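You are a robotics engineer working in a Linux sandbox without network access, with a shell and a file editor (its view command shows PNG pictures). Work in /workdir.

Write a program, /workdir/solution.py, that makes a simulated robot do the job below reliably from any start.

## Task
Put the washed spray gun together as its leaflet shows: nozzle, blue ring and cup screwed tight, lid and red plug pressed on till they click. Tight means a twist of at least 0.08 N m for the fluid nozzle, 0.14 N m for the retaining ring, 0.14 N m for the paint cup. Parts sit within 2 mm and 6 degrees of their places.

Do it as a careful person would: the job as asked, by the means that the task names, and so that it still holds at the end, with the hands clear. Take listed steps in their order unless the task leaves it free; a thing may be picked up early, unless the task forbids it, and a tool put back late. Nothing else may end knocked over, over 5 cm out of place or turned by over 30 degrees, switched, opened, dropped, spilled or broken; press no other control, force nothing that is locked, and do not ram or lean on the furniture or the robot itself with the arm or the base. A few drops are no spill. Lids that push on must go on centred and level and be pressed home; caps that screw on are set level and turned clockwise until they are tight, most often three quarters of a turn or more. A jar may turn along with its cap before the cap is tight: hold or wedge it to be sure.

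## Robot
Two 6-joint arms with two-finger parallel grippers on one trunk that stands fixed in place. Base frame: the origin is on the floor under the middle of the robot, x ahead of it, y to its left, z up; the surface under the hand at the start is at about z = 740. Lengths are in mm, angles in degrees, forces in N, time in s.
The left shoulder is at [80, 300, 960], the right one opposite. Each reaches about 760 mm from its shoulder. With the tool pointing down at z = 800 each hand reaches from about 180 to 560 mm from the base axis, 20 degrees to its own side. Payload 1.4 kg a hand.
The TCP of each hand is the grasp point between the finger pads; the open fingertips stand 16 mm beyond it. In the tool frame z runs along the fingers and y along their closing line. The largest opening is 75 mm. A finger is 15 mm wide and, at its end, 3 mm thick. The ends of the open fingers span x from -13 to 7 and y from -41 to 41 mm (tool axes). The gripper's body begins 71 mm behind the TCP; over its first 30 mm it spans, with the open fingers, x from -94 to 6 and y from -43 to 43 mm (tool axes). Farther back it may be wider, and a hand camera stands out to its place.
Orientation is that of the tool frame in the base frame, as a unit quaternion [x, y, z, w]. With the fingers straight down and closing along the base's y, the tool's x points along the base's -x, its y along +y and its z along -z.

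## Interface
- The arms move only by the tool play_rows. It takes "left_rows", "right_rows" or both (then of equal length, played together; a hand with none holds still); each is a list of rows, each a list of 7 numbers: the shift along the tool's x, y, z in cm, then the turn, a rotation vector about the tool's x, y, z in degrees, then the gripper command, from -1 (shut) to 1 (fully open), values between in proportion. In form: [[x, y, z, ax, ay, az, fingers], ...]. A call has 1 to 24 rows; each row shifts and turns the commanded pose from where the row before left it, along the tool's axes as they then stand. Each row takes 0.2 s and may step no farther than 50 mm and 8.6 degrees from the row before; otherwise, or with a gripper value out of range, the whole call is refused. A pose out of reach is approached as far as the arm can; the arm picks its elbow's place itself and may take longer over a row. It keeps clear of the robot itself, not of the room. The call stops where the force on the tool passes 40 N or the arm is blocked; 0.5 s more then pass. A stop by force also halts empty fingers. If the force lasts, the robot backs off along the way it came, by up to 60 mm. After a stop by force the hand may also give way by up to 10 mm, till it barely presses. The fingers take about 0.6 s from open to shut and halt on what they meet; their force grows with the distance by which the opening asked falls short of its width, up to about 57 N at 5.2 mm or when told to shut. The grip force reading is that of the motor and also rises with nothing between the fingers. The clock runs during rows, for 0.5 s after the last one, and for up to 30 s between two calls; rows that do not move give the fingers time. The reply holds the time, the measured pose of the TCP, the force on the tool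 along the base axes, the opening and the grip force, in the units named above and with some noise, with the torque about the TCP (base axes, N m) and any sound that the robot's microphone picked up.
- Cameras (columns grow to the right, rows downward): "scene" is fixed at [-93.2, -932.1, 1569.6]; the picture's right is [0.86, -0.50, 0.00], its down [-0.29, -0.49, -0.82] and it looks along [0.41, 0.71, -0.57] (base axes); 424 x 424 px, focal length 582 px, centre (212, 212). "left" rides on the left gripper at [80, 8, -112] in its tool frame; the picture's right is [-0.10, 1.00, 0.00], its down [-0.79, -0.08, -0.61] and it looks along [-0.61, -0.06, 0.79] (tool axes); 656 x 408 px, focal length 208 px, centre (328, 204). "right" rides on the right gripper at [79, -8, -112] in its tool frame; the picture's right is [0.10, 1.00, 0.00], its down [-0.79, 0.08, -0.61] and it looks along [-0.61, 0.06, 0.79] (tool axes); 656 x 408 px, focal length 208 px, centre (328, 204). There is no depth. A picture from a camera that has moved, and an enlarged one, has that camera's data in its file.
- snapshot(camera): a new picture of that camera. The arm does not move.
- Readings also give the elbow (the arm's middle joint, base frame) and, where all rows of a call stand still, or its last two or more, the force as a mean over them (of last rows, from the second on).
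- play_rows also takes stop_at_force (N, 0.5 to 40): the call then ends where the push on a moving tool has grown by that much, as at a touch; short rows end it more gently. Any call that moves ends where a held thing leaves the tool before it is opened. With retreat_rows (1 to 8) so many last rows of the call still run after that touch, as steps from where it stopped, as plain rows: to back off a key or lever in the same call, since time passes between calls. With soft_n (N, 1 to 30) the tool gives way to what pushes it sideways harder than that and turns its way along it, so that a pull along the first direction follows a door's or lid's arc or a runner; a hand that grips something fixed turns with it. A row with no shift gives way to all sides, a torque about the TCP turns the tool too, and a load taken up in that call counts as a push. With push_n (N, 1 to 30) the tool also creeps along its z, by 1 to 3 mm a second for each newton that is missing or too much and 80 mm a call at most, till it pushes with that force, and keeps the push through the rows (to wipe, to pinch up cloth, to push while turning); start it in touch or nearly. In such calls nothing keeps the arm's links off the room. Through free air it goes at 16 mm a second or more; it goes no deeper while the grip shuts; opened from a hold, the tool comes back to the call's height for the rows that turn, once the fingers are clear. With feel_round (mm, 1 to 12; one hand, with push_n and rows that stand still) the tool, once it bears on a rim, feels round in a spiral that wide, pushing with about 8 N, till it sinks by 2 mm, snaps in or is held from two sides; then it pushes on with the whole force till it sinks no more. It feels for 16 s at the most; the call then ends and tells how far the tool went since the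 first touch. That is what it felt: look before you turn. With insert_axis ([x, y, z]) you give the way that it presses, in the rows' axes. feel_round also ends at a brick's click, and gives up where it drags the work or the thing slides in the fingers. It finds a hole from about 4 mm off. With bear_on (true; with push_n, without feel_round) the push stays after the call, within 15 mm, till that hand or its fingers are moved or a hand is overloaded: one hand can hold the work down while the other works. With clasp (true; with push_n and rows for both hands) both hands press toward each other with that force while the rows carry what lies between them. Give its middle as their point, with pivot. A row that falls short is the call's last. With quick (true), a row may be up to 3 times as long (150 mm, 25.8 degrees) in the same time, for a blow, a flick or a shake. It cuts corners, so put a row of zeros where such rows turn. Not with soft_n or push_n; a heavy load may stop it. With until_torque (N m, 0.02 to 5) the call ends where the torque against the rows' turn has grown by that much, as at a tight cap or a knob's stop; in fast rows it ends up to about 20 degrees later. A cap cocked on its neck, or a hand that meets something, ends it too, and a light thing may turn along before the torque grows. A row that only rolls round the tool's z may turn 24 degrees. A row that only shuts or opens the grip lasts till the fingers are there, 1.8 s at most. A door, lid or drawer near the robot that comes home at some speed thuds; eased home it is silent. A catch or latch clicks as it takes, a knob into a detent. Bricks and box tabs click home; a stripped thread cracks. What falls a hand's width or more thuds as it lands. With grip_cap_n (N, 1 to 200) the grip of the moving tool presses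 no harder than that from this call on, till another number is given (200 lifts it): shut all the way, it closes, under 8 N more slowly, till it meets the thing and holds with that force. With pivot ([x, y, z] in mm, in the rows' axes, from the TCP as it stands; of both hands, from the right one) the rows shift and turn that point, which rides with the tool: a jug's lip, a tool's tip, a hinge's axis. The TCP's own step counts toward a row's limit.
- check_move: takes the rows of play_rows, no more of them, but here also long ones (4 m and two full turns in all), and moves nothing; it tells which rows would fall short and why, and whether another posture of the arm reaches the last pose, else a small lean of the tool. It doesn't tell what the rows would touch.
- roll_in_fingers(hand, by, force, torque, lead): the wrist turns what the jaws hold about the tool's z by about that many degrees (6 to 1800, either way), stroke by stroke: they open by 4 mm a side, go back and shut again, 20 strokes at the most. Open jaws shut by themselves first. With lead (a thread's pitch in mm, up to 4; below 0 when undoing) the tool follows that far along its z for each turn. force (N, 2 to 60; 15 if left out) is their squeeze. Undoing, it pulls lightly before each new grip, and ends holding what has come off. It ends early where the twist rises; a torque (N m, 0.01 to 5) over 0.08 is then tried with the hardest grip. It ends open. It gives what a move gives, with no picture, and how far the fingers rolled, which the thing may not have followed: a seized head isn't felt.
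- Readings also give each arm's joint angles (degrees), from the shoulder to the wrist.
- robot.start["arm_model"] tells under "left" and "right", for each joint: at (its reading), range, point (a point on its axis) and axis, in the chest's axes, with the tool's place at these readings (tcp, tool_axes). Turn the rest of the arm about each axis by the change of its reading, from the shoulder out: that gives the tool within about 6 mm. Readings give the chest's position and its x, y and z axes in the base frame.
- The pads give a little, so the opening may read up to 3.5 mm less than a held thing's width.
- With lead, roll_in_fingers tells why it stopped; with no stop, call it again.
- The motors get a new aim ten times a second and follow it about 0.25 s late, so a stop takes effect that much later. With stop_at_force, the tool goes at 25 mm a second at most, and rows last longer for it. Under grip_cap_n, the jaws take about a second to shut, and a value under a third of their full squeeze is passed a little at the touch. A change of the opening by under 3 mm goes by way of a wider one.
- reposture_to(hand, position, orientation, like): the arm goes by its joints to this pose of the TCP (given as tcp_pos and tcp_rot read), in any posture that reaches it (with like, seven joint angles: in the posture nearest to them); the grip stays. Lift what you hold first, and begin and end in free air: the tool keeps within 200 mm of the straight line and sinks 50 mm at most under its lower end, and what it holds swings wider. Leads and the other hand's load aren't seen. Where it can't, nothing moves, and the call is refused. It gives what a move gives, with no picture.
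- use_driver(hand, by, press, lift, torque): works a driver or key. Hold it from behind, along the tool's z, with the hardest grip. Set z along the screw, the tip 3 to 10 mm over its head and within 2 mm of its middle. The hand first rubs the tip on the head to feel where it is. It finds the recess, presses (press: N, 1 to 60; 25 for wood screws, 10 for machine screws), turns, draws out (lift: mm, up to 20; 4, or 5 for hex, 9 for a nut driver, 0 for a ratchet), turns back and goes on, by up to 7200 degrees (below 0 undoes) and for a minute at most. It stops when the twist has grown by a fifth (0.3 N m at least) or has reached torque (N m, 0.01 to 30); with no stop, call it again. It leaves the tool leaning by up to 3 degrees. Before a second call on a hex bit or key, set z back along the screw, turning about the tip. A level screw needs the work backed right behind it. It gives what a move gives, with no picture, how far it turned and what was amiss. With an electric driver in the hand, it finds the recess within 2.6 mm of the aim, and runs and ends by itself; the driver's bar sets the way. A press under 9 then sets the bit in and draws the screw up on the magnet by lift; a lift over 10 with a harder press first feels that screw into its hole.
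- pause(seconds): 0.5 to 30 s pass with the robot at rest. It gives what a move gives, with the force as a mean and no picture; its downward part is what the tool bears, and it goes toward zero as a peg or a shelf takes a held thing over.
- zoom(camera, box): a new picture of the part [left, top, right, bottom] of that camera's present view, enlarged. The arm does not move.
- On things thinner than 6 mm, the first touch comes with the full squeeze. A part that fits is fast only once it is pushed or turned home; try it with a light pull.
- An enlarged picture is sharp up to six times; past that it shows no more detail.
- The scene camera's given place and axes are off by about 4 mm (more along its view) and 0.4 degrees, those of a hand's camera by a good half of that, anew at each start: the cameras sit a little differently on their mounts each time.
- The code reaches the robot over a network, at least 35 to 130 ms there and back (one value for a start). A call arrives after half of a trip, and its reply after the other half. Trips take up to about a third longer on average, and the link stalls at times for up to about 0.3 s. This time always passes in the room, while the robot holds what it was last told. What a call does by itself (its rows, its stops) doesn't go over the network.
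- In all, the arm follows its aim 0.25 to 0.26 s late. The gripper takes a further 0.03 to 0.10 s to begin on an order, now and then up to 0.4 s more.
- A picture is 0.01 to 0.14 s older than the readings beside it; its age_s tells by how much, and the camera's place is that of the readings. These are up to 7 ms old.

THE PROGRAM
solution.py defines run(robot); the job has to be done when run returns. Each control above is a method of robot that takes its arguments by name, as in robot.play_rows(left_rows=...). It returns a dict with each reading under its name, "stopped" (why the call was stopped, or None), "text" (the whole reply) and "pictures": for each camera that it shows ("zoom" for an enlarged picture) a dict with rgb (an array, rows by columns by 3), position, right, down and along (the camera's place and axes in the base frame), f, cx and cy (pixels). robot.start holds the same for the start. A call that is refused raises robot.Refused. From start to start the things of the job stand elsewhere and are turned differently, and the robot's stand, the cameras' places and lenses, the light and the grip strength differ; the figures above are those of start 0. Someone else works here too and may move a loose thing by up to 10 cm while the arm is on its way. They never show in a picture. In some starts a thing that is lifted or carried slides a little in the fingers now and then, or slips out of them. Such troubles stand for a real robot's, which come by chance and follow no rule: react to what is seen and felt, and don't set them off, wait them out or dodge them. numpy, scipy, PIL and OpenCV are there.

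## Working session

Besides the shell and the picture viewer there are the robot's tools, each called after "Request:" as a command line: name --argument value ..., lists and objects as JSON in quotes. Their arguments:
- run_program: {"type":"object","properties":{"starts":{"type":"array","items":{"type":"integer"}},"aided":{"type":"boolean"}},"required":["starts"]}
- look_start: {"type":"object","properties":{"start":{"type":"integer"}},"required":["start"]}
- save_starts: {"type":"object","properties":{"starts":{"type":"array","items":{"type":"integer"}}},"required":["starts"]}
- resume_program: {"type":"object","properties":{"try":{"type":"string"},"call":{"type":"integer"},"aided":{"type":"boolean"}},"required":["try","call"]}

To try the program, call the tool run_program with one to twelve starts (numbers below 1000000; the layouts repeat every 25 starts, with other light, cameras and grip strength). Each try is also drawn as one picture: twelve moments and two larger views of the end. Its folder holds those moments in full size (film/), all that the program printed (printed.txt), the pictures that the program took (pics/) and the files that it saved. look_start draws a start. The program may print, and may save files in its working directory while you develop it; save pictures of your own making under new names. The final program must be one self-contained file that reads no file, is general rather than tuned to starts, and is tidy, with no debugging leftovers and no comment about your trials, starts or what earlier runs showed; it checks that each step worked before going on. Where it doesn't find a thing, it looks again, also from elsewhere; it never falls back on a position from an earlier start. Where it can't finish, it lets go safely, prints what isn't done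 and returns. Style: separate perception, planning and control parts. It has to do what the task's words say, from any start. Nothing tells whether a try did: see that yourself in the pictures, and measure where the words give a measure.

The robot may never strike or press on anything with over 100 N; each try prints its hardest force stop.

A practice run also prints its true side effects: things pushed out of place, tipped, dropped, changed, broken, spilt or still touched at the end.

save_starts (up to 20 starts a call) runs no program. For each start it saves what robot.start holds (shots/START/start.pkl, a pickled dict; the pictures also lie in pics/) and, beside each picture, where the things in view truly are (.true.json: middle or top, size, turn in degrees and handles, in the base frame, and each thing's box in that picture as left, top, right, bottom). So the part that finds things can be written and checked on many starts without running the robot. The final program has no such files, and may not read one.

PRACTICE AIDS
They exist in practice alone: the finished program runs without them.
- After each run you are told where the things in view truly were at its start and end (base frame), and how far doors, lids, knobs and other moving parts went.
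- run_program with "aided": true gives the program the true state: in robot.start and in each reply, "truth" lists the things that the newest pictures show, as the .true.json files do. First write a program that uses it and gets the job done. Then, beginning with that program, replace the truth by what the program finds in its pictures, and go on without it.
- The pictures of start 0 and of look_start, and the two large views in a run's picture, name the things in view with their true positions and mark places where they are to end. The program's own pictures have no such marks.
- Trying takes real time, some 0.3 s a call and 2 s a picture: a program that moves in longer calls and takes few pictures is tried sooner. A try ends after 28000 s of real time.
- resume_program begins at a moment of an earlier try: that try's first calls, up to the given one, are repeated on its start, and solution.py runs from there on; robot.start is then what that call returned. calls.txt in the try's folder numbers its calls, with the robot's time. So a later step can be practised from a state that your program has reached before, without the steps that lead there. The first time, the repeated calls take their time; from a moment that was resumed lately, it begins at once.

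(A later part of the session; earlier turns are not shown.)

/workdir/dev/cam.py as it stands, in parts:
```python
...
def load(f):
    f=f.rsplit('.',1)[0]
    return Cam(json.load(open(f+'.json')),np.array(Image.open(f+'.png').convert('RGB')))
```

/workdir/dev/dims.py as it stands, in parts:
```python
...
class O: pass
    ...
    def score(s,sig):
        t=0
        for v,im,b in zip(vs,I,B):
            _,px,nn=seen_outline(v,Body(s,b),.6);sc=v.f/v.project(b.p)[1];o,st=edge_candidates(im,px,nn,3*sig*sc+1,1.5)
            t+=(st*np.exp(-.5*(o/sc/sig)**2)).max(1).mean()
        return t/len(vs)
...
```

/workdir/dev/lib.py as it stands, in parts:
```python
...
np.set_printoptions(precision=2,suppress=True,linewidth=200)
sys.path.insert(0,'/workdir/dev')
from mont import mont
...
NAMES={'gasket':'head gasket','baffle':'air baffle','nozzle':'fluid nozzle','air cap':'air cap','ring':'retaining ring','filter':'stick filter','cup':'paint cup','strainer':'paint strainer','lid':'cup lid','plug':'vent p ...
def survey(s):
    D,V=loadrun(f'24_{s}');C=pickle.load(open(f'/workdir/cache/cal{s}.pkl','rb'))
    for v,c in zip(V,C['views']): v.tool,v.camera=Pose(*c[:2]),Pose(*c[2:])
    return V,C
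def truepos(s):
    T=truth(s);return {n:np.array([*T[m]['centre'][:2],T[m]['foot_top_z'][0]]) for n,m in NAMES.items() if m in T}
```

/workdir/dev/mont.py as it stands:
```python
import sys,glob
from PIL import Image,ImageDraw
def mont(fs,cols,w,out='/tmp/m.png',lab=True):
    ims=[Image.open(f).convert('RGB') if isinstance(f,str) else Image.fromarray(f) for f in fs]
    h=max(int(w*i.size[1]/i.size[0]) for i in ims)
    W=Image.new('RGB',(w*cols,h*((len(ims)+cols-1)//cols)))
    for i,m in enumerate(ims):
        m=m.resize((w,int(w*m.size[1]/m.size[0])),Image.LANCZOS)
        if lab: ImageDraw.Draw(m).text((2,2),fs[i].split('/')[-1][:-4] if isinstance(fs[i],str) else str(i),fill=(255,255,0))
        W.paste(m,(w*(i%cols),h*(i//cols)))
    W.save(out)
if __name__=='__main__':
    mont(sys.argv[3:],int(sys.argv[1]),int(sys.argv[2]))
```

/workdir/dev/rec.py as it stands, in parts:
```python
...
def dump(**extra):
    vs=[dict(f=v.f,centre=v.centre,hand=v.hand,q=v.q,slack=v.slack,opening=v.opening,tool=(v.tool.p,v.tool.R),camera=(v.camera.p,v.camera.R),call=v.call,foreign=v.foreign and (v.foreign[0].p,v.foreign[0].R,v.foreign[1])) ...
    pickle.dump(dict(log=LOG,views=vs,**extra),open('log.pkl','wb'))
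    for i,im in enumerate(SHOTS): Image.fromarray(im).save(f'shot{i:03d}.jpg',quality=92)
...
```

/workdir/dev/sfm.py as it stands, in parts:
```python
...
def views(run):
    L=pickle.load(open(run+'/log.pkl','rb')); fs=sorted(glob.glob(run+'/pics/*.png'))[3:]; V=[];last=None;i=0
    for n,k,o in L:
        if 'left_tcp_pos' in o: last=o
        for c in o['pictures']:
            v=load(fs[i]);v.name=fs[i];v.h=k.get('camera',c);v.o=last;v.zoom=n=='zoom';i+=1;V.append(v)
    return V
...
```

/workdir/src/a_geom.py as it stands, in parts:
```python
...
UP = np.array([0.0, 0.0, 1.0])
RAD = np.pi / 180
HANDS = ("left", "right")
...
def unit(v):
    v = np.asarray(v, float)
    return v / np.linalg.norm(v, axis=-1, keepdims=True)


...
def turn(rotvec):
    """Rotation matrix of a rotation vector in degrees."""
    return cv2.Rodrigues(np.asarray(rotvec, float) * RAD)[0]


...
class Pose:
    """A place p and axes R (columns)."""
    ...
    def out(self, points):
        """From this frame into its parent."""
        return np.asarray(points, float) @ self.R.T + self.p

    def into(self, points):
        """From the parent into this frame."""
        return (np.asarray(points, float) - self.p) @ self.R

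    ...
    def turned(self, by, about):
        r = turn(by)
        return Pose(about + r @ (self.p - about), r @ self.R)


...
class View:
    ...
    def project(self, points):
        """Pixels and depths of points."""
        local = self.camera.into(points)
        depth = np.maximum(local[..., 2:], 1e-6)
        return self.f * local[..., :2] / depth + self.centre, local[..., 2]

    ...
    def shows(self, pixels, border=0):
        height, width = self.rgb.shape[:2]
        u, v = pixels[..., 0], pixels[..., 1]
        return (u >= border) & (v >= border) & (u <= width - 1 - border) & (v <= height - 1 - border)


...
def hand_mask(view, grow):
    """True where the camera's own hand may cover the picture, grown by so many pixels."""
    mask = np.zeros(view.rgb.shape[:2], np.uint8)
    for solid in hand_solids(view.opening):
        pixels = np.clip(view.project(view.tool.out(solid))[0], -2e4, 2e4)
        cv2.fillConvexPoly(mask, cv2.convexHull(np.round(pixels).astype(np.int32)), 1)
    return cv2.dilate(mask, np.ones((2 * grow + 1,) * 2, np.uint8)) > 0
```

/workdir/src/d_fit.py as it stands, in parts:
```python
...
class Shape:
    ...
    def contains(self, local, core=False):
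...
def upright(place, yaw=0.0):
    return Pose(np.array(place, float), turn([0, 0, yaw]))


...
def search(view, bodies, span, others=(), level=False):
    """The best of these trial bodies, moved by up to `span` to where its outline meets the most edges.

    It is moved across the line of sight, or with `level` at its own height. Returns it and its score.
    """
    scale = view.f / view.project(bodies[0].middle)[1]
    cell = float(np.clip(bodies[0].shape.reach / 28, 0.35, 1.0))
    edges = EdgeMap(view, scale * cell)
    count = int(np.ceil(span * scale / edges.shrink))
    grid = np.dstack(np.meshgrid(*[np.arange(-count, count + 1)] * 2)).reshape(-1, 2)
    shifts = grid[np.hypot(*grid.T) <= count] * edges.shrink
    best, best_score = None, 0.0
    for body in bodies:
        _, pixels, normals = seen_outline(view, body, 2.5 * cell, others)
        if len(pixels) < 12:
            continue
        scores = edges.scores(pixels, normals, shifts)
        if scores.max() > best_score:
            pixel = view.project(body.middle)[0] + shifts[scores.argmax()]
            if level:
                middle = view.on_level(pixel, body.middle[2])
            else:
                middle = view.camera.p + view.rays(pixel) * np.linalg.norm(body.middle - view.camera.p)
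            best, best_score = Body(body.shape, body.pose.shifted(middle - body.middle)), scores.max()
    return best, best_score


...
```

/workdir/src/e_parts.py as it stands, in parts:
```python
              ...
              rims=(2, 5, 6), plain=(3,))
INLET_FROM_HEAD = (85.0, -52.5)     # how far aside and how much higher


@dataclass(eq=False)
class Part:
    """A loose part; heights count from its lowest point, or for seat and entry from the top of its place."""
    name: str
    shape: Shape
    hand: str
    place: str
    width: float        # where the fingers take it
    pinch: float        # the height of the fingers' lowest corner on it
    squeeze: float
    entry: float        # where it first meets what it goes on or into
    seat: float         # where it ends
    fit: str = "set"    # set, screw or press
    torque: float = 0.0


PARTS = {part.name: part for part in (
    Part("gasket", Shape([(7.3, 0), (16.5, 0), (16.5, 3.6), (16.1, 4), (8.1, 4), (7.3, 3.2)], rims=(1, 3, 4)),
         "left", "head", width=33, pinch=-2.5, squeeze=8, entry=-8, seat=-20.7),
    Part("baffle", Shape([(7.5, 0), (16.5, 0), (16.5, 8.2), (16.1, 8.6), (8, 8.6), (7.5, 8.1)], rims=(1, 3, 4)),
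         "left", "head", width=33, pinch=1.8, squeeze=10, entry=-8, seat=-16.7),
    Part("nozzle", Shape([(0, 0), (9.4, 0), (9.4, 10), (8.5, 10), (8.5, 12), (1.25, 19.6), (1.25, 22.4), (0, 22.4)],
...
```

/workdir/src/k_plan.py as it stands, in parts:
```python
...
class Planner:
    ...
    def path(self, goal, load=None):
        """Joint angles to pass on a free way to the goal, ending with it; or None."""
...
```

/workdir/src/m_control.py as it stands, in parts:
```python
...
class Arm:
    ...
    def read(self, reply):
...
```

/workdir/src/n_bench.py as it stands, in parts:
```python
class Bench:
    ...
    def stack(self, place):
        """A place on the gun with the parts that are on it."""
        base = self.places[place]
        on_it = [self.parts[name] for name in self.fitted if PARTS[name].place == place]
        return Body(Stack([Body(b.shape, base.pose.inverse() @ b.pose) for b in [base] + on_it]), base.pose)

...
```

View /tmp/m.png

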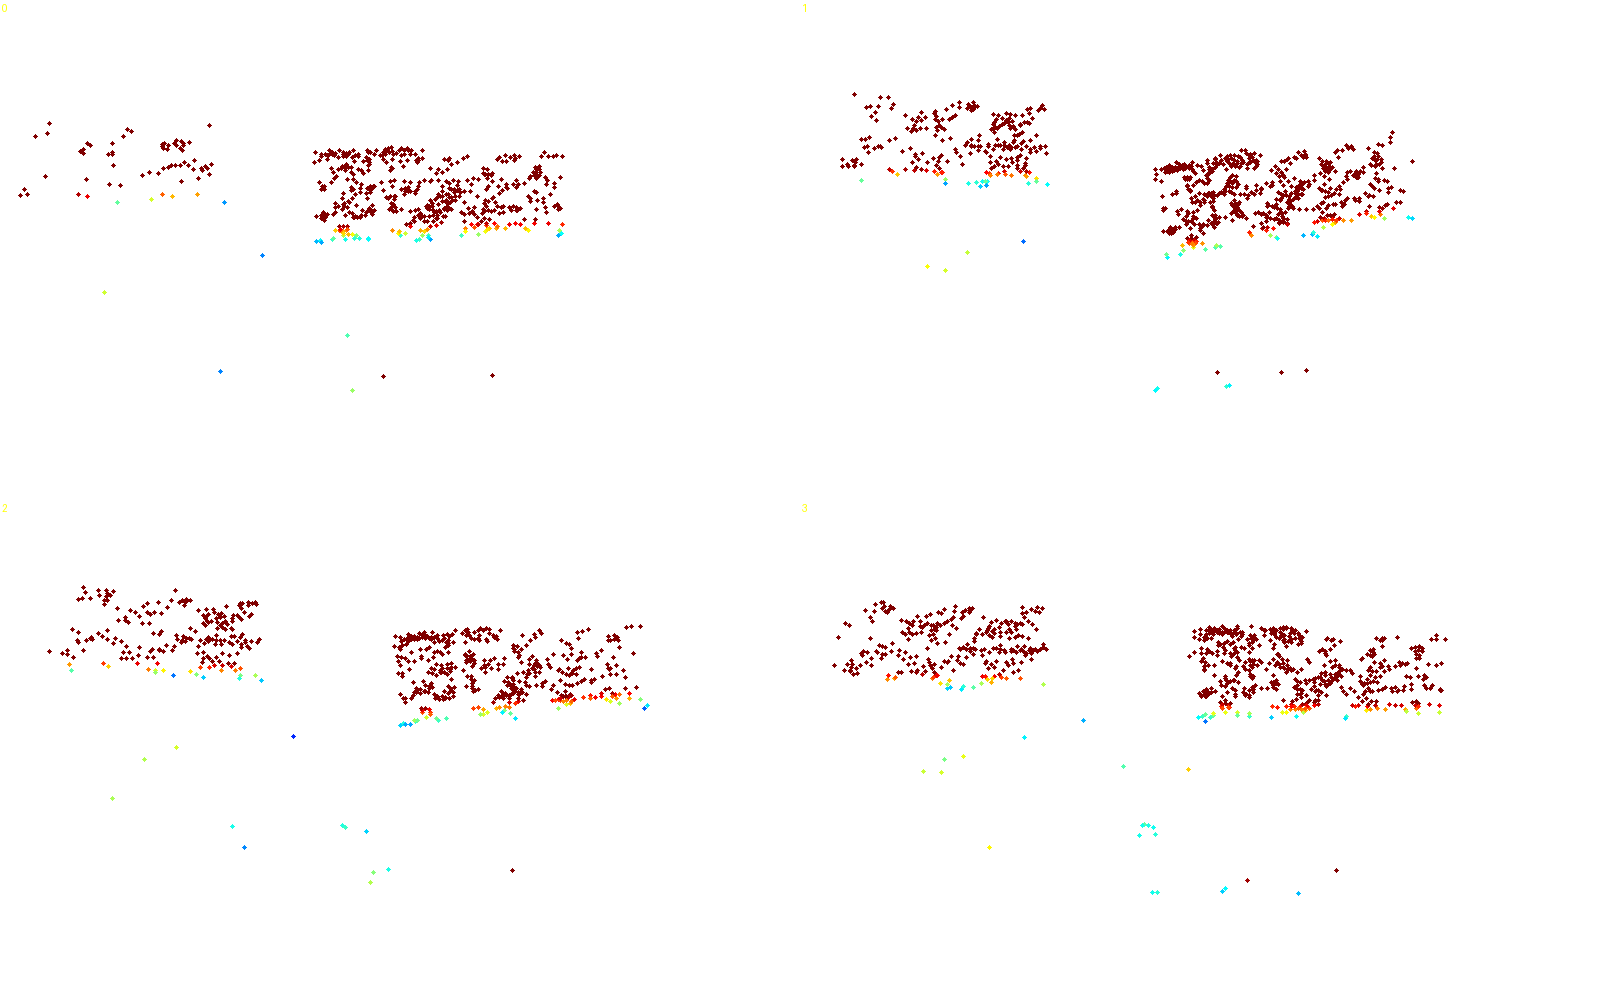

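```bash
cd /workdir && cat > /tmp/t.py <<'EOF'
import sys;sys.path.insert(0,'/workdir/dev')
from lib import *
def logc(v):
    im=np.log(v.rgb.astype(np.float32)+8);return np.dstack([im[...,0]-im[...,1],im[...,2]-im[...,1],im.mean(2)])
xs,ys=np.arange(760,260,-2.),np.arange(460,-460,-2.);G=np.dstack(np.meshgrid(xs,ys,indexing='ij'))
def ortho(v,im,z):
    px,d=v.project(np.dstack([G,np.broadcast_to(z,G.shape[:2])]));px[d<20]=-99
    return cv2.remap(im,np.clip(px,-99,9999).astype(np.float32),None,cv2.INTER_LINEAR,borderValue=(np.nan,)*4)
ims=[]
for s in (0,2,5,8):
    V,C=survey(s);t=time.time();L=[]
    for v in V:
        l=logc(v);l[hand_mask(v,5)]=np.nan;o=ortho(v,l,740.)[:220,50:-50]
        med=np.nanmedian(o.reshape(-1,3),0) if np.isfinite(o).any() else np.full(3,np.nan)
        L.append((l,med,np.isfinite(o[...,0]).mean()))
    for h in HANDS:
        O=np.array([ortho(v,l[0],740.)[:,50:-50] for v,l in zip(V,L) if v.hand==h]).reshape(-1,3);O=O[np.isfinite(O[:,0])]
        m=np.median(O,0)
        for k in range(5): m=np.median(O[(np.abs(O-m)<[.08,.08,.5]).all(1)],0)
        print(s,h,m)
        for i,v in enumerate(V):
            if v.hand==h: L[i]=L[i][0]-m.astype(np.float32)
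    print(np.array([np.nanmedian(l[(np.abs(l)<[.08,.08,.6]).all(2)][:,2]) for l in L]))
    T=[]
    for l in L:
        sm=cv2.GaussianBlur(l,(0,0),1)
        ok=cv2.erode((np.abs(sm)<[.3,.3,.6]).all(2).astype(np.uint8),np.ones((5,5)))
        g=l[...,2]+0;g[ok==0]=np.nan;T.append(g)
    zs=np.arange(716,765,2.);score=[]
    for z in zs:
        S=Q=N=0
        for v,g in zip(V,T):
            o=ortho(v,g,z);ok=np.isfinite(o);o=np.where(ok,o,0);w=ok.astype(np.float32)
            hp=(o-cv2.GaussianBlur(o,(0,0),3)/(cv2.GaussianBlur(w,(0,0),3)+1e-3))*w;hp=np.tanh(hp/.03)
            S=S+hp;Q=Q+hp*hp;N=N+w
        score.append((S*S-Q)/(N*(N-1)+20))
        if z==740: ims.append(np.repeat(np.uint8(np.clip(128+300*S/(N+1),0,255))[...,None],3,2))
    sc=np.array([cv2.resize(a,(len(ys)//20,len(xs)//25),interpolation=cv2.INTER_AREA) for a in score])
    best=zs[sc.argmax(0)];conf=sc.max(0)-np.median(sc,0)
    im=cv2.applyColorMap(np.uint8((best-716)*5.2),cv2.COLORMAP_JET)*np.clip(conf/.006,0,1)[...,None]
    ims.append(cv2.resize(np.uint8(im),(460,250),interpolation=cv2.INTER_NEAREST));print(time.time()-t)
mont(ims,2,800)
EOF
python3 /tmp/t.py 2>&1 | grep -v Warn
```

```text
0 left [-0.09 -0.11  4.61]
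0 right [-0.08 -0.12  4.71]
[-0.03 -0.11  0.03  0.04 -0.07  0.09  0.06  0.07 -0.01 -0.05 -0.05  0.06  0.05  0.03 -0.12 -0.09  0.05  0.01 -0.05 -0.05 -0.07 -0.1  -0.18 -0.09]
3.6211998462677
2 left [-0.12 -0.08  4.43]
2 right [-0.1  -0.1   4.58]
[-0.05  0.    0.07 -0.05 -0.03 -0.03 -0.04  0.08 -0.02  0.    0.01  0.12  0.1   0.03 -0.17 -0.07 -0.04 -0.04 -0.06  0.03 -0.05  0.   -0.08  0.02]
3.9501612186431885
5 left [-0.13 -0.04  4.64]
5 right [-0.13 -0.04  4.79]
[ 0.    0.08  0.   -0.01 -0.02 -0.04 -0.07  0.02  0.   -0.1   0.03  0.03  0.03  0.01 -0.15 -0.08 -0.06 -0.01  0.   -0.01 -0.01 -0.08 -0.08 -0.06]
4.057290077209473
8 left [-0.07 -0.09  4.56]
8 right [-0.1  -0.07  4.67]
[ 0.02 -0.1   0.05 -0.05  0.01 -0.07  0.03 -0.01  0.03 -0.07  0.04 -0.03  0.04 -0.   -0.06 -0.05 -0.1  -0.03 -0.06  0.05 -0.   -0.06 -0.12 -0.08]
4.067857980728149
```

View /tmp/m.png

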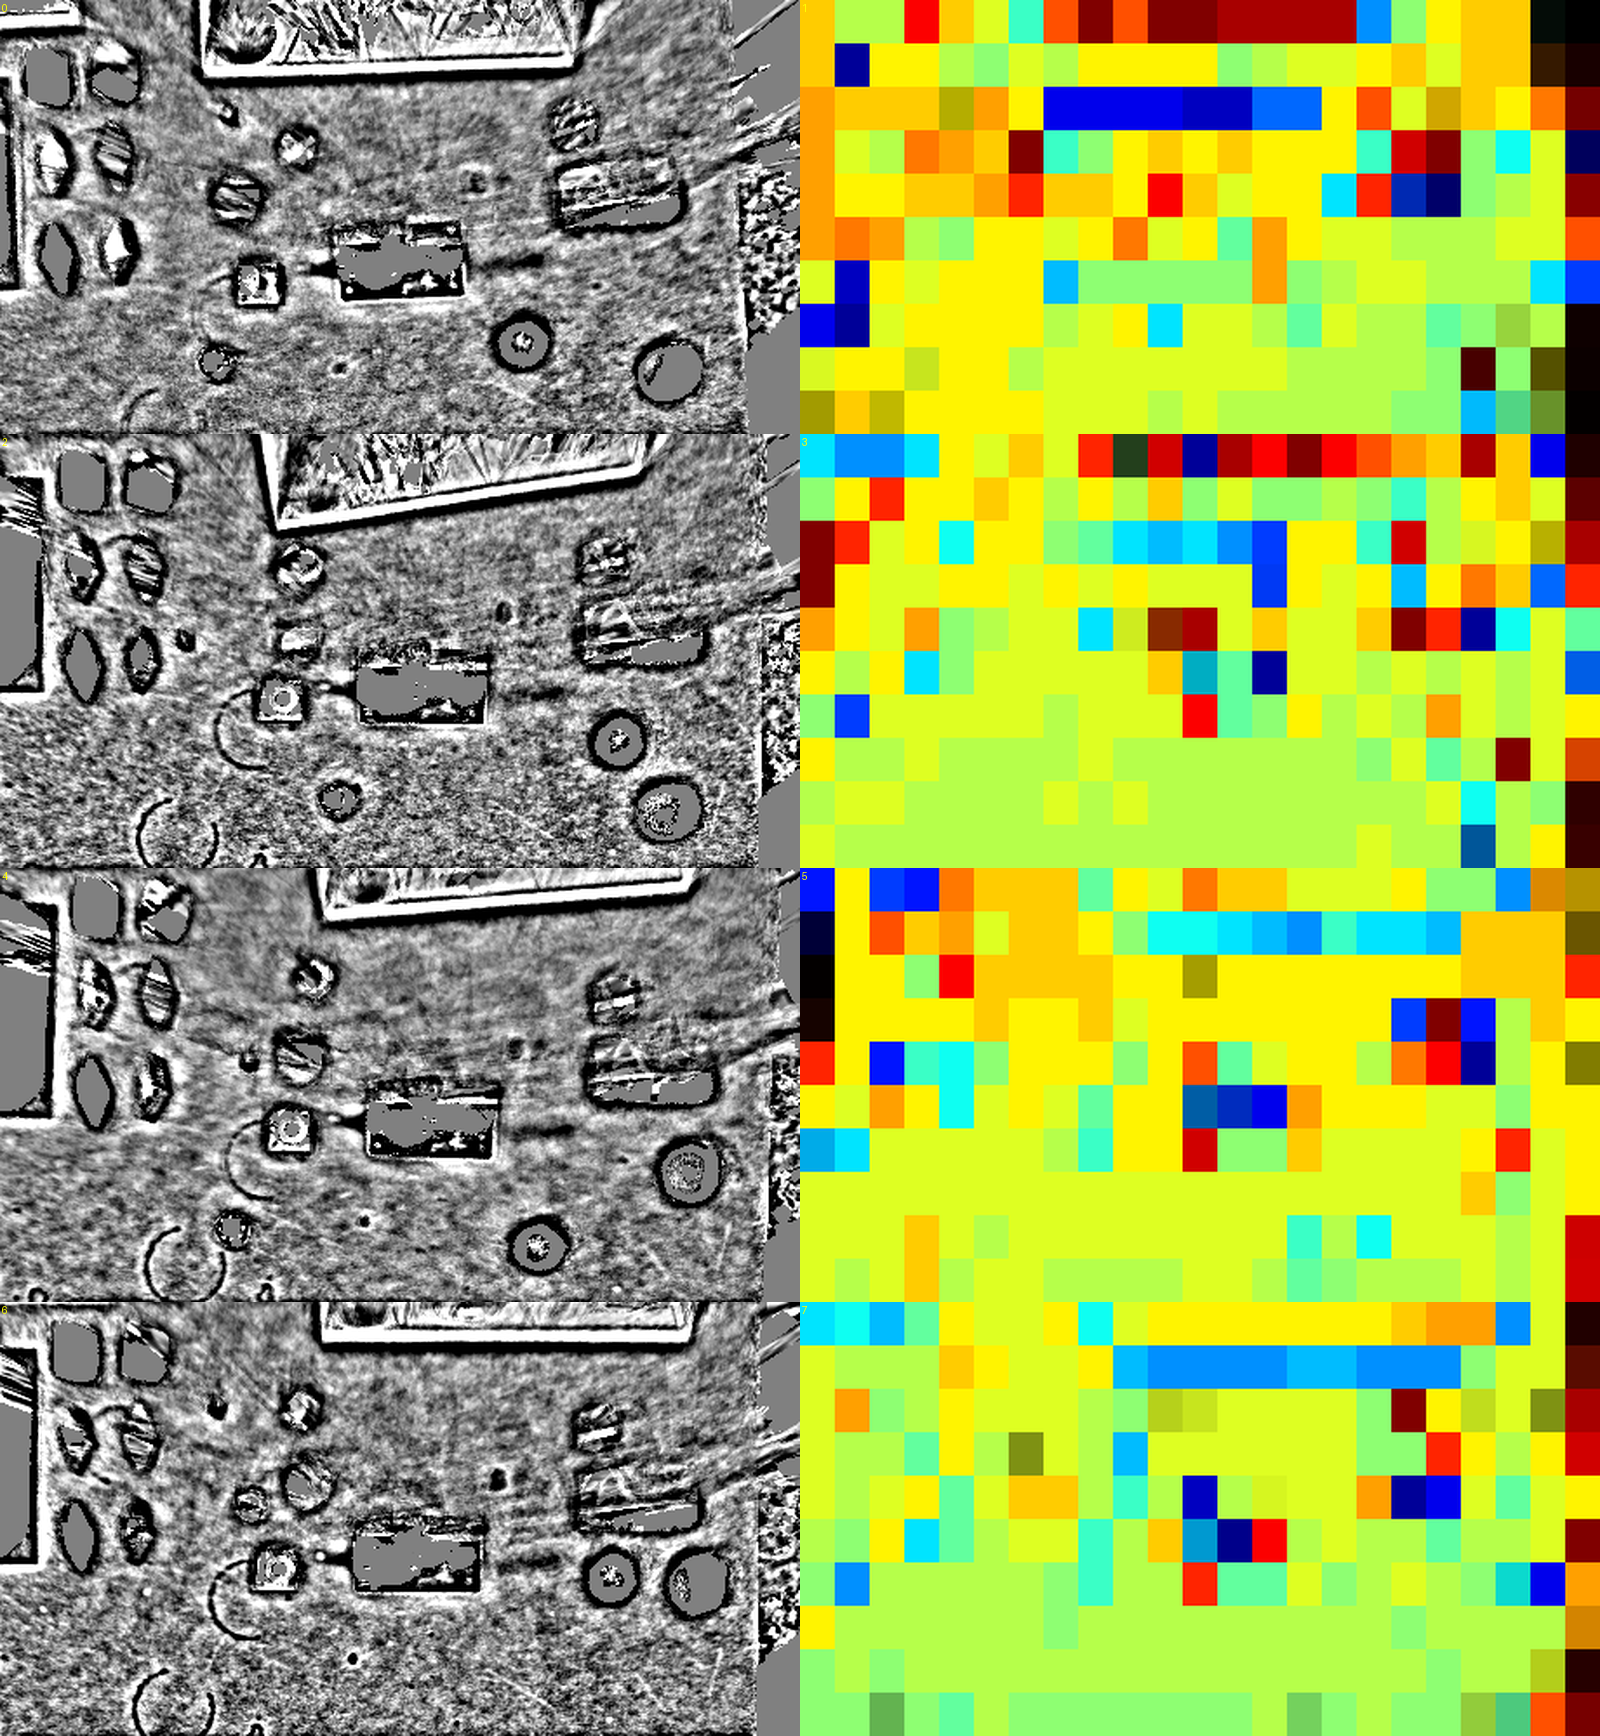

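```bash
cd /workdir && cat > src/c_table.py <<'EOF'


# =====================================================================================
# Perception: the table top
# =====================================================================================

class Grid:
    """Level cells over the part of the bench that the arms can reach."""

    def __init__(self, cell, x=(230, 800), y=(-480, 480)):
        self.cell, self.origin = cell, np.array([x[0], y[0]], float)
        self.shape = int(np.ptp(x) / cell), int(np.ptp(y) / cell)
        self.places = self.place(np.dstack(np.indices(self.shape)))

    def place(self, index):
        return self.origin + self.cell * np.asarray(index, float)

    def lay(self, view, image, z):
        """What a picture of the view shows at the cells at this height; zero where it shows nothing."""
        corner = np.array([*self.origin, z]) - view.camera.p
        lens = np.array([[view.f, 0, view.centre[0]], [0, view.f, view.centre[1]], [0, 0, 1]])
        mapping = lens @ view.camera.R.T @ np.array([[0, self.cell, 0], [self.cell, 0, 0], corner]).T
        laid = cv2.warpPerspective(image, mapping, self.shape[::-1], flags=cv2.INTER_LINEAR | cv2.WARP_INVERSE_MAP)
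        rows, columns = np.ogrid[:self.shape[0], :self.shape[1]]
        laid[mapping[2, 0] * columns + mapping[2, 1] * rows + mapping[2, 2] < 20] = 0
        return laid


def tones(rgb):
    """Colours as logarithms: red against green, blue against green, and brightness."""
    red, green, blue = np.moveaxis(np.log(rgb.astype(np.float32) + 8), -1, 0)
    return np.stack([red - green, blue - green, (red + green + blue) / 3], -1)


class Palette:
    """How one camera renders colours: grey is taken from its own hand, the brightness from the table."""

    def __init__(self, views, table):
        grid = Grid(8, x=(280, 620), y=(-350, 350))
        laid = np.vstack([grid.lay(v, np.dstack([tones(v.rgb), np.float32(~hand_mask(v, 5))]), table).reshape(-1, 4) for v in views])
        samples = laid[laid[:, 3] > 0.99, :3]
        usual = np.median(samples, 0)
        for _ in range(5):
            usual = np.median(samples[(np.abs(samples - usual) < [0.1, 0.1, 0.5]).all(1)], 0)
        hand = np.vstack([v.rgb[hand_mask(v, 0)] for v in views[::3]])
        grey = np.median(tones(hand[hand.mean(1) > np.median(hand)]), 0)
        self.zero = np.array([grey[0], grey[1], usual[2]], np.float32)
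        self.table = usual - self.zero

    def tones(self, view):
        return tones(view.rgb) - self.zero


def fit_table(views, palettes, guess):
    """The plane on which the grain of the table agrees between the views: its height at the origin, and its two slopes."""
    grid, tile = Grid(2, x=(260, 700), y=(-400, 400)), 20
    grains = []
    for view in views:
        colours = palettes[view.hand].tones(view)
        like = (np.abs(cv2.GaussianBlur(colours, (0, 0), 1) - palettes[view.hand].table) < [0.15, 0.15, 0.5]).all(2)
        bare = cv2.erode(np.float32(like & ~hand_mask(view, 5)), np.ones((5, 5)))
        grains.append(np.dstack([colours[..., 2], bare]))
    heights, agreement = guess + np.arange(-30, 31, 2.0), []
    for z in heights:
        total = squares = count = 0
        for view, grain in zip(views, grains):
            shade, bare = cv2.split(grid.lay(view, grain, z))
            bare = np.float32(bare > 0.99)
            smooth = cv2.GaussianBlur(shade * bare, (0, 0), 3) / (cv2.GaussianBlur(bare, (0, 0), 3) + 1e-3)
            fine = np.tanh((shade - smooth) * bare / 0.03)
            total, squares, count = total + fine, squares + fine ** 2, count + bare
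        agreement.append(cv2.resize((total ** 2 - squares) / (count * (count - 1) + 20), None, fx=1 / tile, fy=1 / tile, interpolation=cv2.INTER_AREA).ravel())
    agreement = np.array(agreement)
    best = np.clip(agreement.argmax(0), 1, len(heights) - 2)
    below, here, above = (agreement[best + k, np.arange(len(best))] for k in (-1, 0, 1))
    sharpness = np.maximum(2 * here - below - above, 1e-6)
    z = heights[best] + np.clip((above - below) / sharpness, -1, 1)
    terms = np.c_[np.ones(len(z)), grid.places[tile // 2::tile, tile // 2::tile].reshape(-1, 2)]
    plane = np.array([np.median(z), 0, 0])
    for scale in (8, 5, 3, 2, 1.5, 1, 1):
        weight = np.sqrt(np.minimum(sharpness, np.median(sharpness))) / (1 + ((z - terms @ plane) / scale) ** 2)
        plane = np.linalg.lstsq(terms * weight[:, None], z * weight, rcond=None)[0]
    return plane


def levelling(plane, pivot):
    """The turn about a point of the table that makes the table level, and the table's height then."""
    point = np.array([*pivot, plane[0] + plane[1:] @ pivot])
    normal = unit([-plane[1], -plane[2], 1])
    return upright(np.zeros(3)).turned(np.cross(normal, UP) / RAD, point), point[2]
EOF
cat > dev/prep2.py <<'EOF'
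import sys;sys.path.insert(0,'/workdir/dev')
from lib import *
for s in map(int,sys.argv[1:]):
    V,C=survey(s,False);t=time.time()
    P={h:Palette([v for v in V if v.hand==h],740) for h in HANDS}
    pl=fit_table(V,P,740.);st,z=levelling(pl,np.array([450,0.]))
    print(s,np.degrees(pl[1:]),round(z,1),*[np.r_[p.zero,p.table[:2]] for p in P.values()],round(time.time()-t),flush=True)
    pickle.dump(dict(stand=(st.p,st.R),table=z,P={h:vars(p) for h,p in P.items()}),open(f'/workdir/cache/tab{s}.pkl','wb'))
EOF
python3 - <<'EOF'
s=open('/workdir/dev/lib.py').read()
s=s.replace("def survey(s):","def survey(s,level=True):").replace("    return V,C\n","""    if level:
        T=pickle.load(open(f'/workdir/cache/tab{s}.pkl','rb'));st=C['stand']=Pose(*T['stand']);C['table']=T['table'];C['X']=st.out(C['X']);C['P']={}
        for h in HANDS: C['P'][h]=p=Palette.__new__(Palette);vars(p).update(T['P'][h])
        for v in V: v.tool,v.camera=st@v.tool,st@v.camera
    return V,C
""")
open('/workdir/dev/lib.py','w').write(s)
EOF
export OMP_NUM_THREADS=1; python3 dev/prep2.py 0 1 2 3 4 5 > /tmp/a.txt & python3 dev/prep2.py 6 7 8 9 10 11 > /tmp/b.txt; wait; cat /tmp/a.txt /tmp/b.txt
```

```text
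0 [-0.72 -0.33] 735.1 [ 0.04 -0.02  4.6  -0.13 -0.09] [ 0.05 -0.03  4.71 -0.13 -0.09] 2
1 [-0.95 -0.13] 733.9 [-0.01  0.    4.59 -0.14 -0.07] [-0.01  0.04  4.93 -0.14 -0.07] 2
2 [-0.58 -0.03] 736.6 [ 0.01  0.01  4.43 -0.14 -0.08] [ 0.03 -0.02  4.58 -0.13 -0.08] 2
3 [-1.12  0.12] 731.9 [-0.01  0.    4.56 -0.14 -0.07] [ 0.03 -0.02  4.66 -0.13 -0.08] 2
4 [-0.8  0. ] 734.5 [ 0.03 -0.01  4.69 -0.14 -0.08] [ 0.06 -0.03  4.73 -0.13 -0.09] 2
5 [-0.6   0.03] 735.2 [ 0.01  0.03  4.64 -0.14 -0.07] [ 0.01  0.03  4.79 -0.14 -0.07] 2
6 [-1.12  0.16] 733.7 [ 0.05 -0.02  4.62 -0.14 -0.09] [-0.02  0.01  4.75 -0.14 -0.09] 2
7 [-0.77  0.06] 733.4 [ 0.03 -0.05  4.56 -0.13 -0.08] [ 0.03 -0.05  4.6  -0.13 -0.08] 2
8 [-0.59  0.07] 737.5 [ 0.06 -0.02  4.55 -0.14 -0.07] [ 0.03  0.01  4.66 -0.13 -0.08] 2
9 [-0.8   0.14] 735.2 [ 0.01 -0.01  4.54 -0.14 -0.07] [ 0.03 -0.03  4.73 -0.14 -0.08] 2
10 [-0.6  -0.25] 737.2 [ 0.03 -0.04  4.5  -0.13 -0.09] [ 0.05 -0.04  4.74 -0.13 -0.09] 2
11 [-0.83  0.03] 732.9 [ 0.02 -0.03  4.54 -0.13 -0.08] [ 0.   -0.01  4.59 -0.13 -0.08] 2
```

```bash
cd /workdir && cat > /tmp/t.py <<'EOF'
import sys;sys.path.insert(0,'/workdir/dev')
from lib import *
out={};AL={}
for s in range(12):
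    V,C=survey(s);T=truepos(s);z0=C['table'];TN=[C['P'][v.hand].tones(v) for v in V];M=[hand_mask(v,4) for v in V]
    g=Grid(2);src=[];dst=[]
    cls={'ring':(lambda t:(t[...,1]-t[...,0]>.6),12,20),'strainer':(lambda t:(t[...,0]<-.35)&(t[...,1]<-.15),19,23),'plug':(lambda t:t[...,0]>.55,19,6),'gasket':(lambda t:(t[...,2]>.45)&(abs(t[...,1])<.2),19,15)}
    for n,(f,h,r) in cls.items():
        A=sum(g.lay(v,np.dstack([np.float32(f(t)&~m),np.float32(~m)]),z0+h) for v,t,m in zip(V,TN,M));A=A[...,0]/(A[...,1]+1)
        k=np.hypot(*(np.indices((41,41))-20))*2;K=(k<r)/(k<r).sum()-((k>r+2)&(k<r+10))/((k>r+2)&(k<r+10)).sum()
        A=cv2.filter2D(A,-1,K)*(np.linalg.norm(g.places-T[n][:2],axis=2)<50);i=np.unravel_index(A.argmax(),A.shape)
        w=np.maximum(A-.8*A.max(),0);src.append(T[n][:2]);dst.append((g.places*w[...,None]).sum((0,1))/w.sum())
    src,dst=np.array(src),np.array(dst);a,b=src-src.mean(0),dst-dst.mean(0);th=np.degrees(np.arctan2((a[:,0]*b[:,1]-a[:,1]*b[:,0]).sum(),(a*b).sum()))
    R=turn([0,0,th]);al=Pose(np.r_[dst.mean(0),z0]-R@np.r_[src.mean(0),740],R);AL[s]=(al.p,al.R)
    print(s,round(th,2),al.out([475,-60,740]),np.linalg.norm(al.out(np.c_[src,np.zeros(4)])[:,:2]-dst,axis=1))
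    pts={n:(al.out(T[n]),PARTS[n].shape) for n in T}
    S={n:[] for n in list(T)+['body','inlet','block','holly','walnut','padauk','base']}
    for n,(p,sh) in pts.items():
        rng=np.random.default_rng(0);q=rng.uniform([-30,-30,sh.bottom],[30,30,sh.top],(60000,3));q=q[sh.contains(q)][:200]*[.85,.85,1]+p
        pts[n]=q
    for n,c in dict(body=(475,-60,860),inlet=(475,-145,848),block=(535,-255,755),holly=(500,300,746),walnut=(610,300,746),padauk=(705,295,746),base=(450,-60,742)).items(): pts[n]=al.out(c+rng.uniform(-5,5,(200,3)))
    for n,q in pts.items():
        for v,t,m in zip(V,TN,M):
            px,d=v.project(q);ok=v.shows(px,2)&(d>20)&(np.linalg.norm(q-v.camera.p,axis=1)<500);px=np.round(px[ok]).astype(int)
            S[n].append(t[px[:,1],px[:,0]][~m[px[:,1],px[:,0]]])
        out.setdefault(n,[]).append(np.vstack(S[n]))
pickle.dump(AL,open('cache/align.pkl','wb'))
for n,L in out.items():
    A=np.vstack(L);med=np.array([np.median(l,0) for l in L])
    print('%9s'%n,*[np.percentile(A[:,k],[15,50,85]) for k in range(3)],'|',med.min(0),med.max(0))
EOF
python3 /tmp/t.py
```

```text
0 2.97 [462.89 -39.93 735.09] [2.78 3.9  1.46 2.95]
1 -0.09 [465.1  -63.98 733.93] [3.79 3.22 0.81 1.53]
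2 -0.29 [471.87 -66.25 736.58] [2.56 4.38 2.78 2.08]
3 -2.44 [477.14 -77.46 731.89] [0.48 1.63 1.25 0.94]
4 0.49 [470.6  -55.76 734.49] [2.67 1.68 1.31 2.  ]
5 -1.78 [469.75 -75.6  735.2 ] [0.32 1.3  0.37 1.03]
6 -1.07 [465.77 -69.8  733.69] [0.42 1.22 1.43 0.75]
7 1.29 [480.71 -48.51 733.44] [3.43 2.17 0.55 2.31]
8 0.1 [470.47 -61.27 737.55] [2.36 4.78 2.62 2.05]
9 -0.68 [470.22 -64.09 735.24] [1.73 1.2  1.64 0.64]
10 -0.09 [464.73 -71.04 737.16] [1.94 7.45 4.8  3.71]
11 1.66 [477.83 -48.04 732.93] [0.14 1.58 1.04 1.07]
   gasket [-0.01 -0.    0.02] [-0.05 -0.03 -0.02] [0.41 0.73 0.81] | [-0.01 -0.03  0.64] [ 0.01 -0.02  0.76]
   baffle [-0.09 -0.04 -0.01] [-0.02  0.02  0.05] [-1.14 -0.62 -0.34] | [-0.05  0.01 -0.7 ] [-0.03  0.04 -0.54]
   nozzle [-0.12 -0.05 -0.02] [-0.06 -0.02  0.02] [-0.62 -0.34  0.23] | [-0.08 -0.04 -0.47] [-0.04 -0.01 -0.21]
  air cap [0.13 0.21 0.26] [-1.24 -1.01 -0.67] [-0.92 -0.6  -0.16] | [ 0.15 -1.09 -0.72] [ 0.23 -0.79 -0.4 ]
     ring [-0.93 -0.71 -0.45] [0.38 0.48 0.57] [-1.47 -1.   -0.42] | [-0.77  0.46 -1.05] [-0.64  0.49 -0.82]
   filter [0.15 0.17 0.2 ] [-1.27 -1.12 -0.85] [-0.35 -0.05  0.15] | [ 0.17 -1.16 -0.18] [ 0.18 -1.03  0.01]
      cup [-0.07 -0.02  0.1 ] [-0.22 -0.09  0.03] [-0.6  -0.34 -0.17] | [-0.03 -0.11 -0.38] [-0.   -0.08 -0.29]
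 strainer [-0.89 -0.71 -0.3 ] [-0.54 -0.45 -0.23] [-0.97 -0.45 -0.08] | [-0.75 -0.46 -0.67] [-0.66 -0.42 -0.36]
      lid [-0.05 -0.03 -0.  ] [0.   0.03 0.05] [-0.94 -0.8  -0.45] | [-0.03  0.02 -0.89] [-0.02  0.04 -0.71]
     plug [0.16 0.98 1.11] [-0.23 -0.1   0.01] [-0.65 -0.35 -0.17] | [ 0.88 -0.13 -0.49] [ 1.05 -0.08 -0.27]
     body [-0.16 -0.11 -0.03] [-0.14 -0.05  0.01] [-0.58 -0.42 -0.27] | [-0.13 -0.07 -0.48] [-0.08 -0.03 -0.37]
    inlet [0.14 0.21 0.28] [-1.03 -0.81 -0.59] [-0.97 -0.74  0.03] | [ 0.2  -0.84 -0.8 ] [ 0.23 -0.77 -0.69]
    block [0.15 0.17 0.18] [-0.33 -0.31 -0.3 ] [-0.04  0.06  0.14] | [ 0.16 -0.33  0.02] [ 0.17 -0.3   0.1 ]
    holly [0.02 0.02 0.03] [-0.11 -0.1  -0.09] [0.71 0.79 0.84] | [ 0.01 -0.11  0.75] [ 0.03 -0.08  0.83]
   walnut [0.24 0.26 0.28] [-0.24 -0.21 -0.18] [-0.51 -0.42 -0.35] | [ 0.26 -0.22 -0.47] [ 0.27 -0.2  -0.39]
   padauk [0.83 0.85 0.88] [-0.34 -0.31 -0.28] [-0.3  -0.23 -0.14] | [ 0.84 -0.32 -0.27] [ 0.86 -0.3  -0.16]
     base [-0.02  0.01  0.06] [-0.03  0.01  0.04] [-0.63 -0.55 -0.44] | [-0.   -0.   -0.58] [ 0.02  0.02 -0.52]
```

```bash
cd /workdir && cat > src/f_survey.py <<'EOF'


# =====================================================================================
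# Perception: where things stand on the table
# =====================================================================================

COLOURS = {     # usual tones and their spread
    "white": ((0.0, -0.04, 0.7), (0.05, 0.06, 0.25)),
    "black": ((-0.03, 0.02, -0.8), (0.06, 0.06, 0.35)),
    "steel": ((-0.04, -0.03, -0.25), (0.07, 0.09, 0.45)),
    "yellow": ((0.2, -0.95, -0.4), (0.1, 0.3, 0.5)),
    "blue": ((-0.65, 0.45, -0.9), (0.3, 0.2, 0.6)),
    "green": ((-0.65, -0.4, -0.4), (0.25, 0.15, 0.5)),
    "red": ((0.95, -0.12, -0.35), (0.3, 0.15, 0.4)),
}


def colour_shares(view, palette, names):
    """For each pixel and named colour, how surely it has that colour; 'table' names the bare table."""
    colours = cv2.GaussianBlur(palette.tones(view), (0, 0), float(np.clip(view.f / 500, 0.6, 1.5)))

    def likeness(usual, spread):
        return np.exp(-0.5 * (((colours - np.float32(usual)) / np.float32(spread)) ** 2).sum(2))

    bare = likeness(palette.table + [0, 0, -0.1], (0.05, 0.05, 0.25))
    shares = [bare / (bare + 0.05) if name == "table" else likeness(*COLOURS[name]) for name in names]
    return [share if name == "table" else share / (share + bare + 0.05) for name, share in zip(names, shares)]


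class Volume:
    """The space over the table in cells, each with the share of the views that see each colour through it."""

    def __init__(self, views, palettes, table, names, grid, height):
        self.grid, self.table = grid, table
        self.heights = np.arange(grid.cell / 2, height, grid.cell)
        sums = np.zeros((len(names) + 1, len(self.heights), *grid.shape), np.float32)
        for view in views:
            free = np.float32(~hand_mask(view, 4))
            images = [free * share for share in colour_shares(view, palettes[view.hand], names)] + [free]
            nearness = np.float32(view.f / 208 * 300 ** 2 / (((grid.places - view.camera.p[:2]) ** 2).sum(2) + (view.camera.p[2] - table) ** 2))
            for first in range(0, len(images), 4):
                group = np.dstack(images[first:first + 4])
                for n, height in enumerate(self.heights):
                    laid = grid.lay(view, group, table + height).reshape(*grid.shape, -1)
                    sums[first:first + 4, n] += np.moveaxis(laid, 2, 0) * nearness
        self.seen = sums[-1]
        self.shares = dict(zip(names, sums[:-1] / (self.seen + 0.1)))

    def slab(self, colour, low, high):
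        layers = np.abs(self.heights - (low + high) / 2) <= max(high - low, self.grid.cell) / 2
        return self.shares[colour][layers].mean(0) if layers.any() else np.zeros(self.grid.shape, np.float32)

    def blob_scores(self, blob, foot):
        """How well a blob of one colour, and no more of that colour round it, fits at each cell, with its foot at this height."""
        size = int((blob.radius + 14) / self.grid.cell)
        offsets = (np.indices((2 * size + 1,) * 2) - size) * self.grid.cell
        radii, quarters = np.hypot(*offsets), np.round(np.arctan2(*offsets) / (np.pi / 2)) % 4

        def mean(slab, where):
            return cv2.filter2D(slab, -1, where / where.sum())

        body = (radii >= blob.hole) & (radii <= blob.radius)
        shell = (radii > blob.radius + 6) & (radii < blob.radius + 14)
        slab = self.slab(blob.colour, foot + blob.low, foot + blob.high)
        above = self.slab(blob.colour, foot + blob.high + 8, foot + blob.high + 20)
        around = [mean(slab, shell & (quarters == n)) for n in range(4)] + [mean(above, body)]
        return mean(slab, body) - 0.5 * np.mean(around, 0) - 0.5 * np.max(around, 0)

    def candidates(self, blob, feet, count=5):
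        """The likeliest places of a blob's foot, as (score, place), the best first."""
        scores = np.array([self.blob_scores(blob, foot) for foot in feet])
        best, found = scores.max(0), []
        for _ in range(count):
            cell = np.unravel_index(best.argmax(), best.shape)
            apart = np.linalg.norm(self.grid.places - self.grid.places[cell], axis=2)
            weights = np.maximum(best - best[cell] + 0.1 * abs(best[cell]) + 1e-6, 0) * (apart < 8)
            place = np.tensordot(weights, self.grid.places) / weights.sum()
            found.append((float(best[cell]), np.array([*place, self.table + feet[scores[:, cell[0], cell[1]].argmax()]])))
            best[apart < blob.radius + 10] = -1
        return found

    def gun_candidates(self, count=4):
        """The likeliest tops of the gun's head and inlet, as (score, head, inlet), the best first."""
        aside, higher = INLET_FROM_HEAD
        feet, found = HEAD_HEIGHT + np.arange(-6, 7, 3.0), []
        columns = self.blob_scores(HEAD_BLOB, HEAD_HEIGHT)
        for score, inlet in self.candidates(INLET_BLOB, feet + higher, 2 * count):
            ring = np.abs(np.linalg.norm(self.grid.places - inlet[:2], axis=2) - aside) < 5
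            cell = np.unravel_index(np.where(ring, columns, -1).argmax(), ring.shape)
            head = np.array([*self.grid.places[cell], self.table + HEAD_HEIGHT])
            found.append((score + columns[cell], head, np.array([*inlet[:2], head[2] + higher])))
        return sorted(found, key=lambda entry: -entry[0])[:count]
EOF
python3 - <<'EOF'
s=open('/workdir/src/e_parts.py').read()
s=s.replace('''INLET_FROM_HEAD = (85.0, -52.5)     # how far aside and how much higher
''','''INLET_FROM_HEAD = (85.0, -52.5)     # how far aside and how much higher
HEAD_HEIGHT = 181.0                 # of the gun on its stand


@dataclass
class Blob:
    """The bulk of a thing as it looks from afar: a drum or tube of one colour."""
    colour: str
    radius: float
    low: float
    high: float
    hole: float = 0.0


HEAD_BLOB = Blob("steel", 15, -70, -18)
INLET_BLOB = Blob("yellow", 8, -32, -6)
BLOBS = {"gasket": Blob("white", 15, 0, 4, 8), "baffle": Blob("black", 15, 0, 8), "nozzle": Blob("steel", 8, 2, 14), "air cap": Blob("yellow", 13, 2, 25),
         "ring": Blob("blue", 20, 2, 22), "filter": Blob("yellow", 5, 12, 27), "cup": Blob("steel", 23, 35, 83), "strainer": Blob("green", 24, 8, 20, 17),
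         "lid": Blob("black", 26, 0, 17), "plug": Blob("red", 6, 7, 17)}
''')
open('/workdir/src/e_parts.py','w').write(s)
EOF
cat > /tmp/t.py <<'EOF'
import sys;sys.path.insert(0,'/workdir/dev')
from lib import *
AL=pickle.load(open('cache/align.pkl','rb'))
for s in map(int,sys.argv[1:]):
    V,C=survey(s);T=truepos(s);al=Pose(*AL[s]);t=time.time()
    vol=Volume(V,C['P'],C['table'],list(COLOURS)+['table'],Grid(3),190);t1=time.time();line=''
    for n,b in BLOBS.items():
        c=vol.candidates(b,np.arange(0,19,3.));e=[p-al.out(T[n]) if n in T else np.zeros(3) for _,p in c];k=np.argmin([np.hypot(*x[:2]) for x in e])
        line+='%s%s %.2f/%.2f %.0f,%.0f| '%(n[:4],'' if k==0 else '#%d'%k,c[k][0],c[k==0][0] if 0 else c[int(k==0)][0],np.hypot(*e[k][:2]),e[k][2])
    g=vol.gun_candidates()
    print(s,line,'gun %.2f/%.2f'%(g[0][0],g[1][0]),al.into(g[0][1]).round(),al.into(g[0][2]).round(),round(t1-t),round(time.time()-t1),flush=True)
EOF
export OMP_NUM_THREADS=1; python3 /tmp/t.py 0 1 2 3 4 5 > /tmp/a.txt & python3 /tmp/t.py 6 7 8 9 10 11 > /tmp/b.txt; wait; cat /tmp/a.txt /tmp/b.txt
```

```text
0 gask 0.72/0.54 3,2| baff 0.53/0.44 4,3| nozz#2 0.36/0.53 3,3| air  0.47/0.23 1,3| ring 0.46/0.11 3,6| filt#4 0.23/0.37 4,1| cup 0.19/0.14 4,10| stra 0.54/0.04 2,3| lid 0.53/0.26 2,9| plug 0.52/0.24 1,3|  gun 0.62/0.29 [482. -56. 921.] [ 474. -145.  868.] 6 1
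1 gask 0.73/0.59 1,2| baff 0.55/0.51 2,3| nozz#1 0.48/0.51 2,0| air  0.49/0.25 4,0| ring 0.47/0.13 4,6| filt#3 0.26/0.32 2,4| cup 0.15/0.13 3,10| stra 0.54/0.03 2,3| lid 0.54/0.27 1,9| plug 0.53/0.32 1,3|  gun 0.61/0.27 [480. -56. 921.] [ 473. -145.  868.] 6 1
2 gask 0.74/0.56 2,2| baff 0.52/0.51 4,6| nozz 0.49/0.45 2,0| air  0.45/0.22 5,6| ring 0.50/0.13 4,6| filt#2 0.27/0.33 208,7| cup 0.20/0.13 2,10| stra 0.55/0.03 3,6| lid 0.51/0.27 4,9| plug 0.52/0.23 4,3|  gun 0.60/0.28 [482. -54. 921.] [ 472. -143.  868.] 6 1
3 gask 0.72/0.54 0,2| baff 0.53/0.48 1,3| nozz#1 0.40/0.49 2,0| air  0.51/0.21 2,0| ring 0.51/0.14 3,0| filt#2 0.24/0.30 2,4| cup 0.18/0.14 3,10| stra 0.55/0.03 1,3| lid 0.53/0.26 2,9| plug 0.50/0.23 2,0|  gun 0.64/0.28 [483. -54. 921.] [ 474. -144.  868.] 5 1
4 gask 0.72/0.55 1,2| baff 0.54/0.49 2,3| nozz#1 0.42/0.43 3,0| air  0.49/0.25 3,0| ring 0.41/0.12 7,12| filt#4 0.24/0.38 2,-2| cup 0.13/0.12 6,10| stra 0.56/0.03 1,6| lid 0.53/0.25 1,9| plug 0.50/0.30 2,0|  gun 0.59/0.28 [483. -55. 921.] [ 474. -144.  868.] 5 1
5 gask 0.71/0.57 1,2| baff 0.53/0.50 1,3| nozz#1 0.44/0.56 1,3| air  0.54/0.23 1,3| ring 0.43/0.13 4,6| filt#2 0.27/0.39 2,4| cup 0.21/0.13 2,10| stra 0.56/0.03 1,3| lid 0.49/0.26 1,6| plug 0.52/0.23 1,3|  gun 0.59/0.28 [481. -56. 921.] [ 474. -144.  868.] 5 1
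6 gask 0.73/0.58 1,2| baff 0.56/0.49 1,3| nozz 0.51/0.47 2,0| air  0.55/0.23 2,0| ring 0.53/0.13 2,3| filt#4 0.23/0.41 2,1| cup 0.20/0.14 1,10| stra 0.56/0.03 1,3| lid 0.51/0.26 3,9| plug 0.51/0.22 2,3|  gun 0.63/0.27 [482. -56. 921.] [ 474. -143.  868.] 5 1
7 gask 0.73/0.54 2,2| baff 0.52/0.46 2,3| nozz#2 0.36/0.59 2,0| air  0.37/0.23 1,0| ring 0.45/0.13 7,12| filt#3 0.24/0.29 1,4| cup 0.19/0.12 4,10| stra 0.59/0.04 1,6| lid 0.51/0.24 1,9| plug 0.56/0.32 2,0|  gun 0.58/0.27 [485. -57. 921.] [ 473. -144.  868.] 6 1
8 gask 0.71/0.57 2,2| baff 0.55/0.49 2,3| nozz#2 0.36/0.38 1,0| air  0.53/0.23 3,0| ring 0.44/0.13 5,6| filt#4 0.25/0.37 3,-2| cup 0.18/0.13 3,10| stra 0.54/0.04 3,6| lid 0.47/0.25 3,9| plug 0.52/0.30 4,3|  gun 0.60/0.30 [481. -56. 921.] [ 472. -143.  868.] 6 1
9 gask 0.74/0.58 1,2| baff 0.55/0.49 1,3| nozz#2 0.37/0.60 1,0| air  0.59/0.23 2,3| ring 0.45/0.14 6,9| filt#4 0.25/0.38 2,1| cup 0.18/0.12 2,10| stra 0.57/0.03 1,6| lid 0.51/0.26 2,9| plug 0.49/0.23 3,3|  gun 0.62/0.29 [484. -56. 921.] [ 474. -143.  868.] 5 1
10 gask 0.73/0.55 4,2| baff 0.56/0.49 4,3| nozz 0.47/0.45 5,3| air  0.53/0.24 2,0| ring 0.48/0.13 2,6| filt#1 0.28/0.34 232,7| cup 0.21/0.12 2,10| stra 0.56/0.04 6,6| lid 0.48/0.24 7,9| plug 0.55/0.35 6,0|  gun 0.62/0.29 [480. -52. 921.] [ 472. -141.  868.] 5 1
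11 gask 0.73/0.56 1,2| baff 0.53/0.46 1,3| nozz#1 0.47/0.56 2,0| air  0.38/0.24 4,3| ring 0.51/0.13 2,0| filt#3 0.24/0.28 2,1| cup 0.19/0.12 3,10| stra 0.55/0.04 2,3| lid 0.51/0.28 3,9| plug 0.56/0.33 3,0|  gun 0.62/0.28 [485. -54. 921.] [ 473. -143.  868.] 5 1
```

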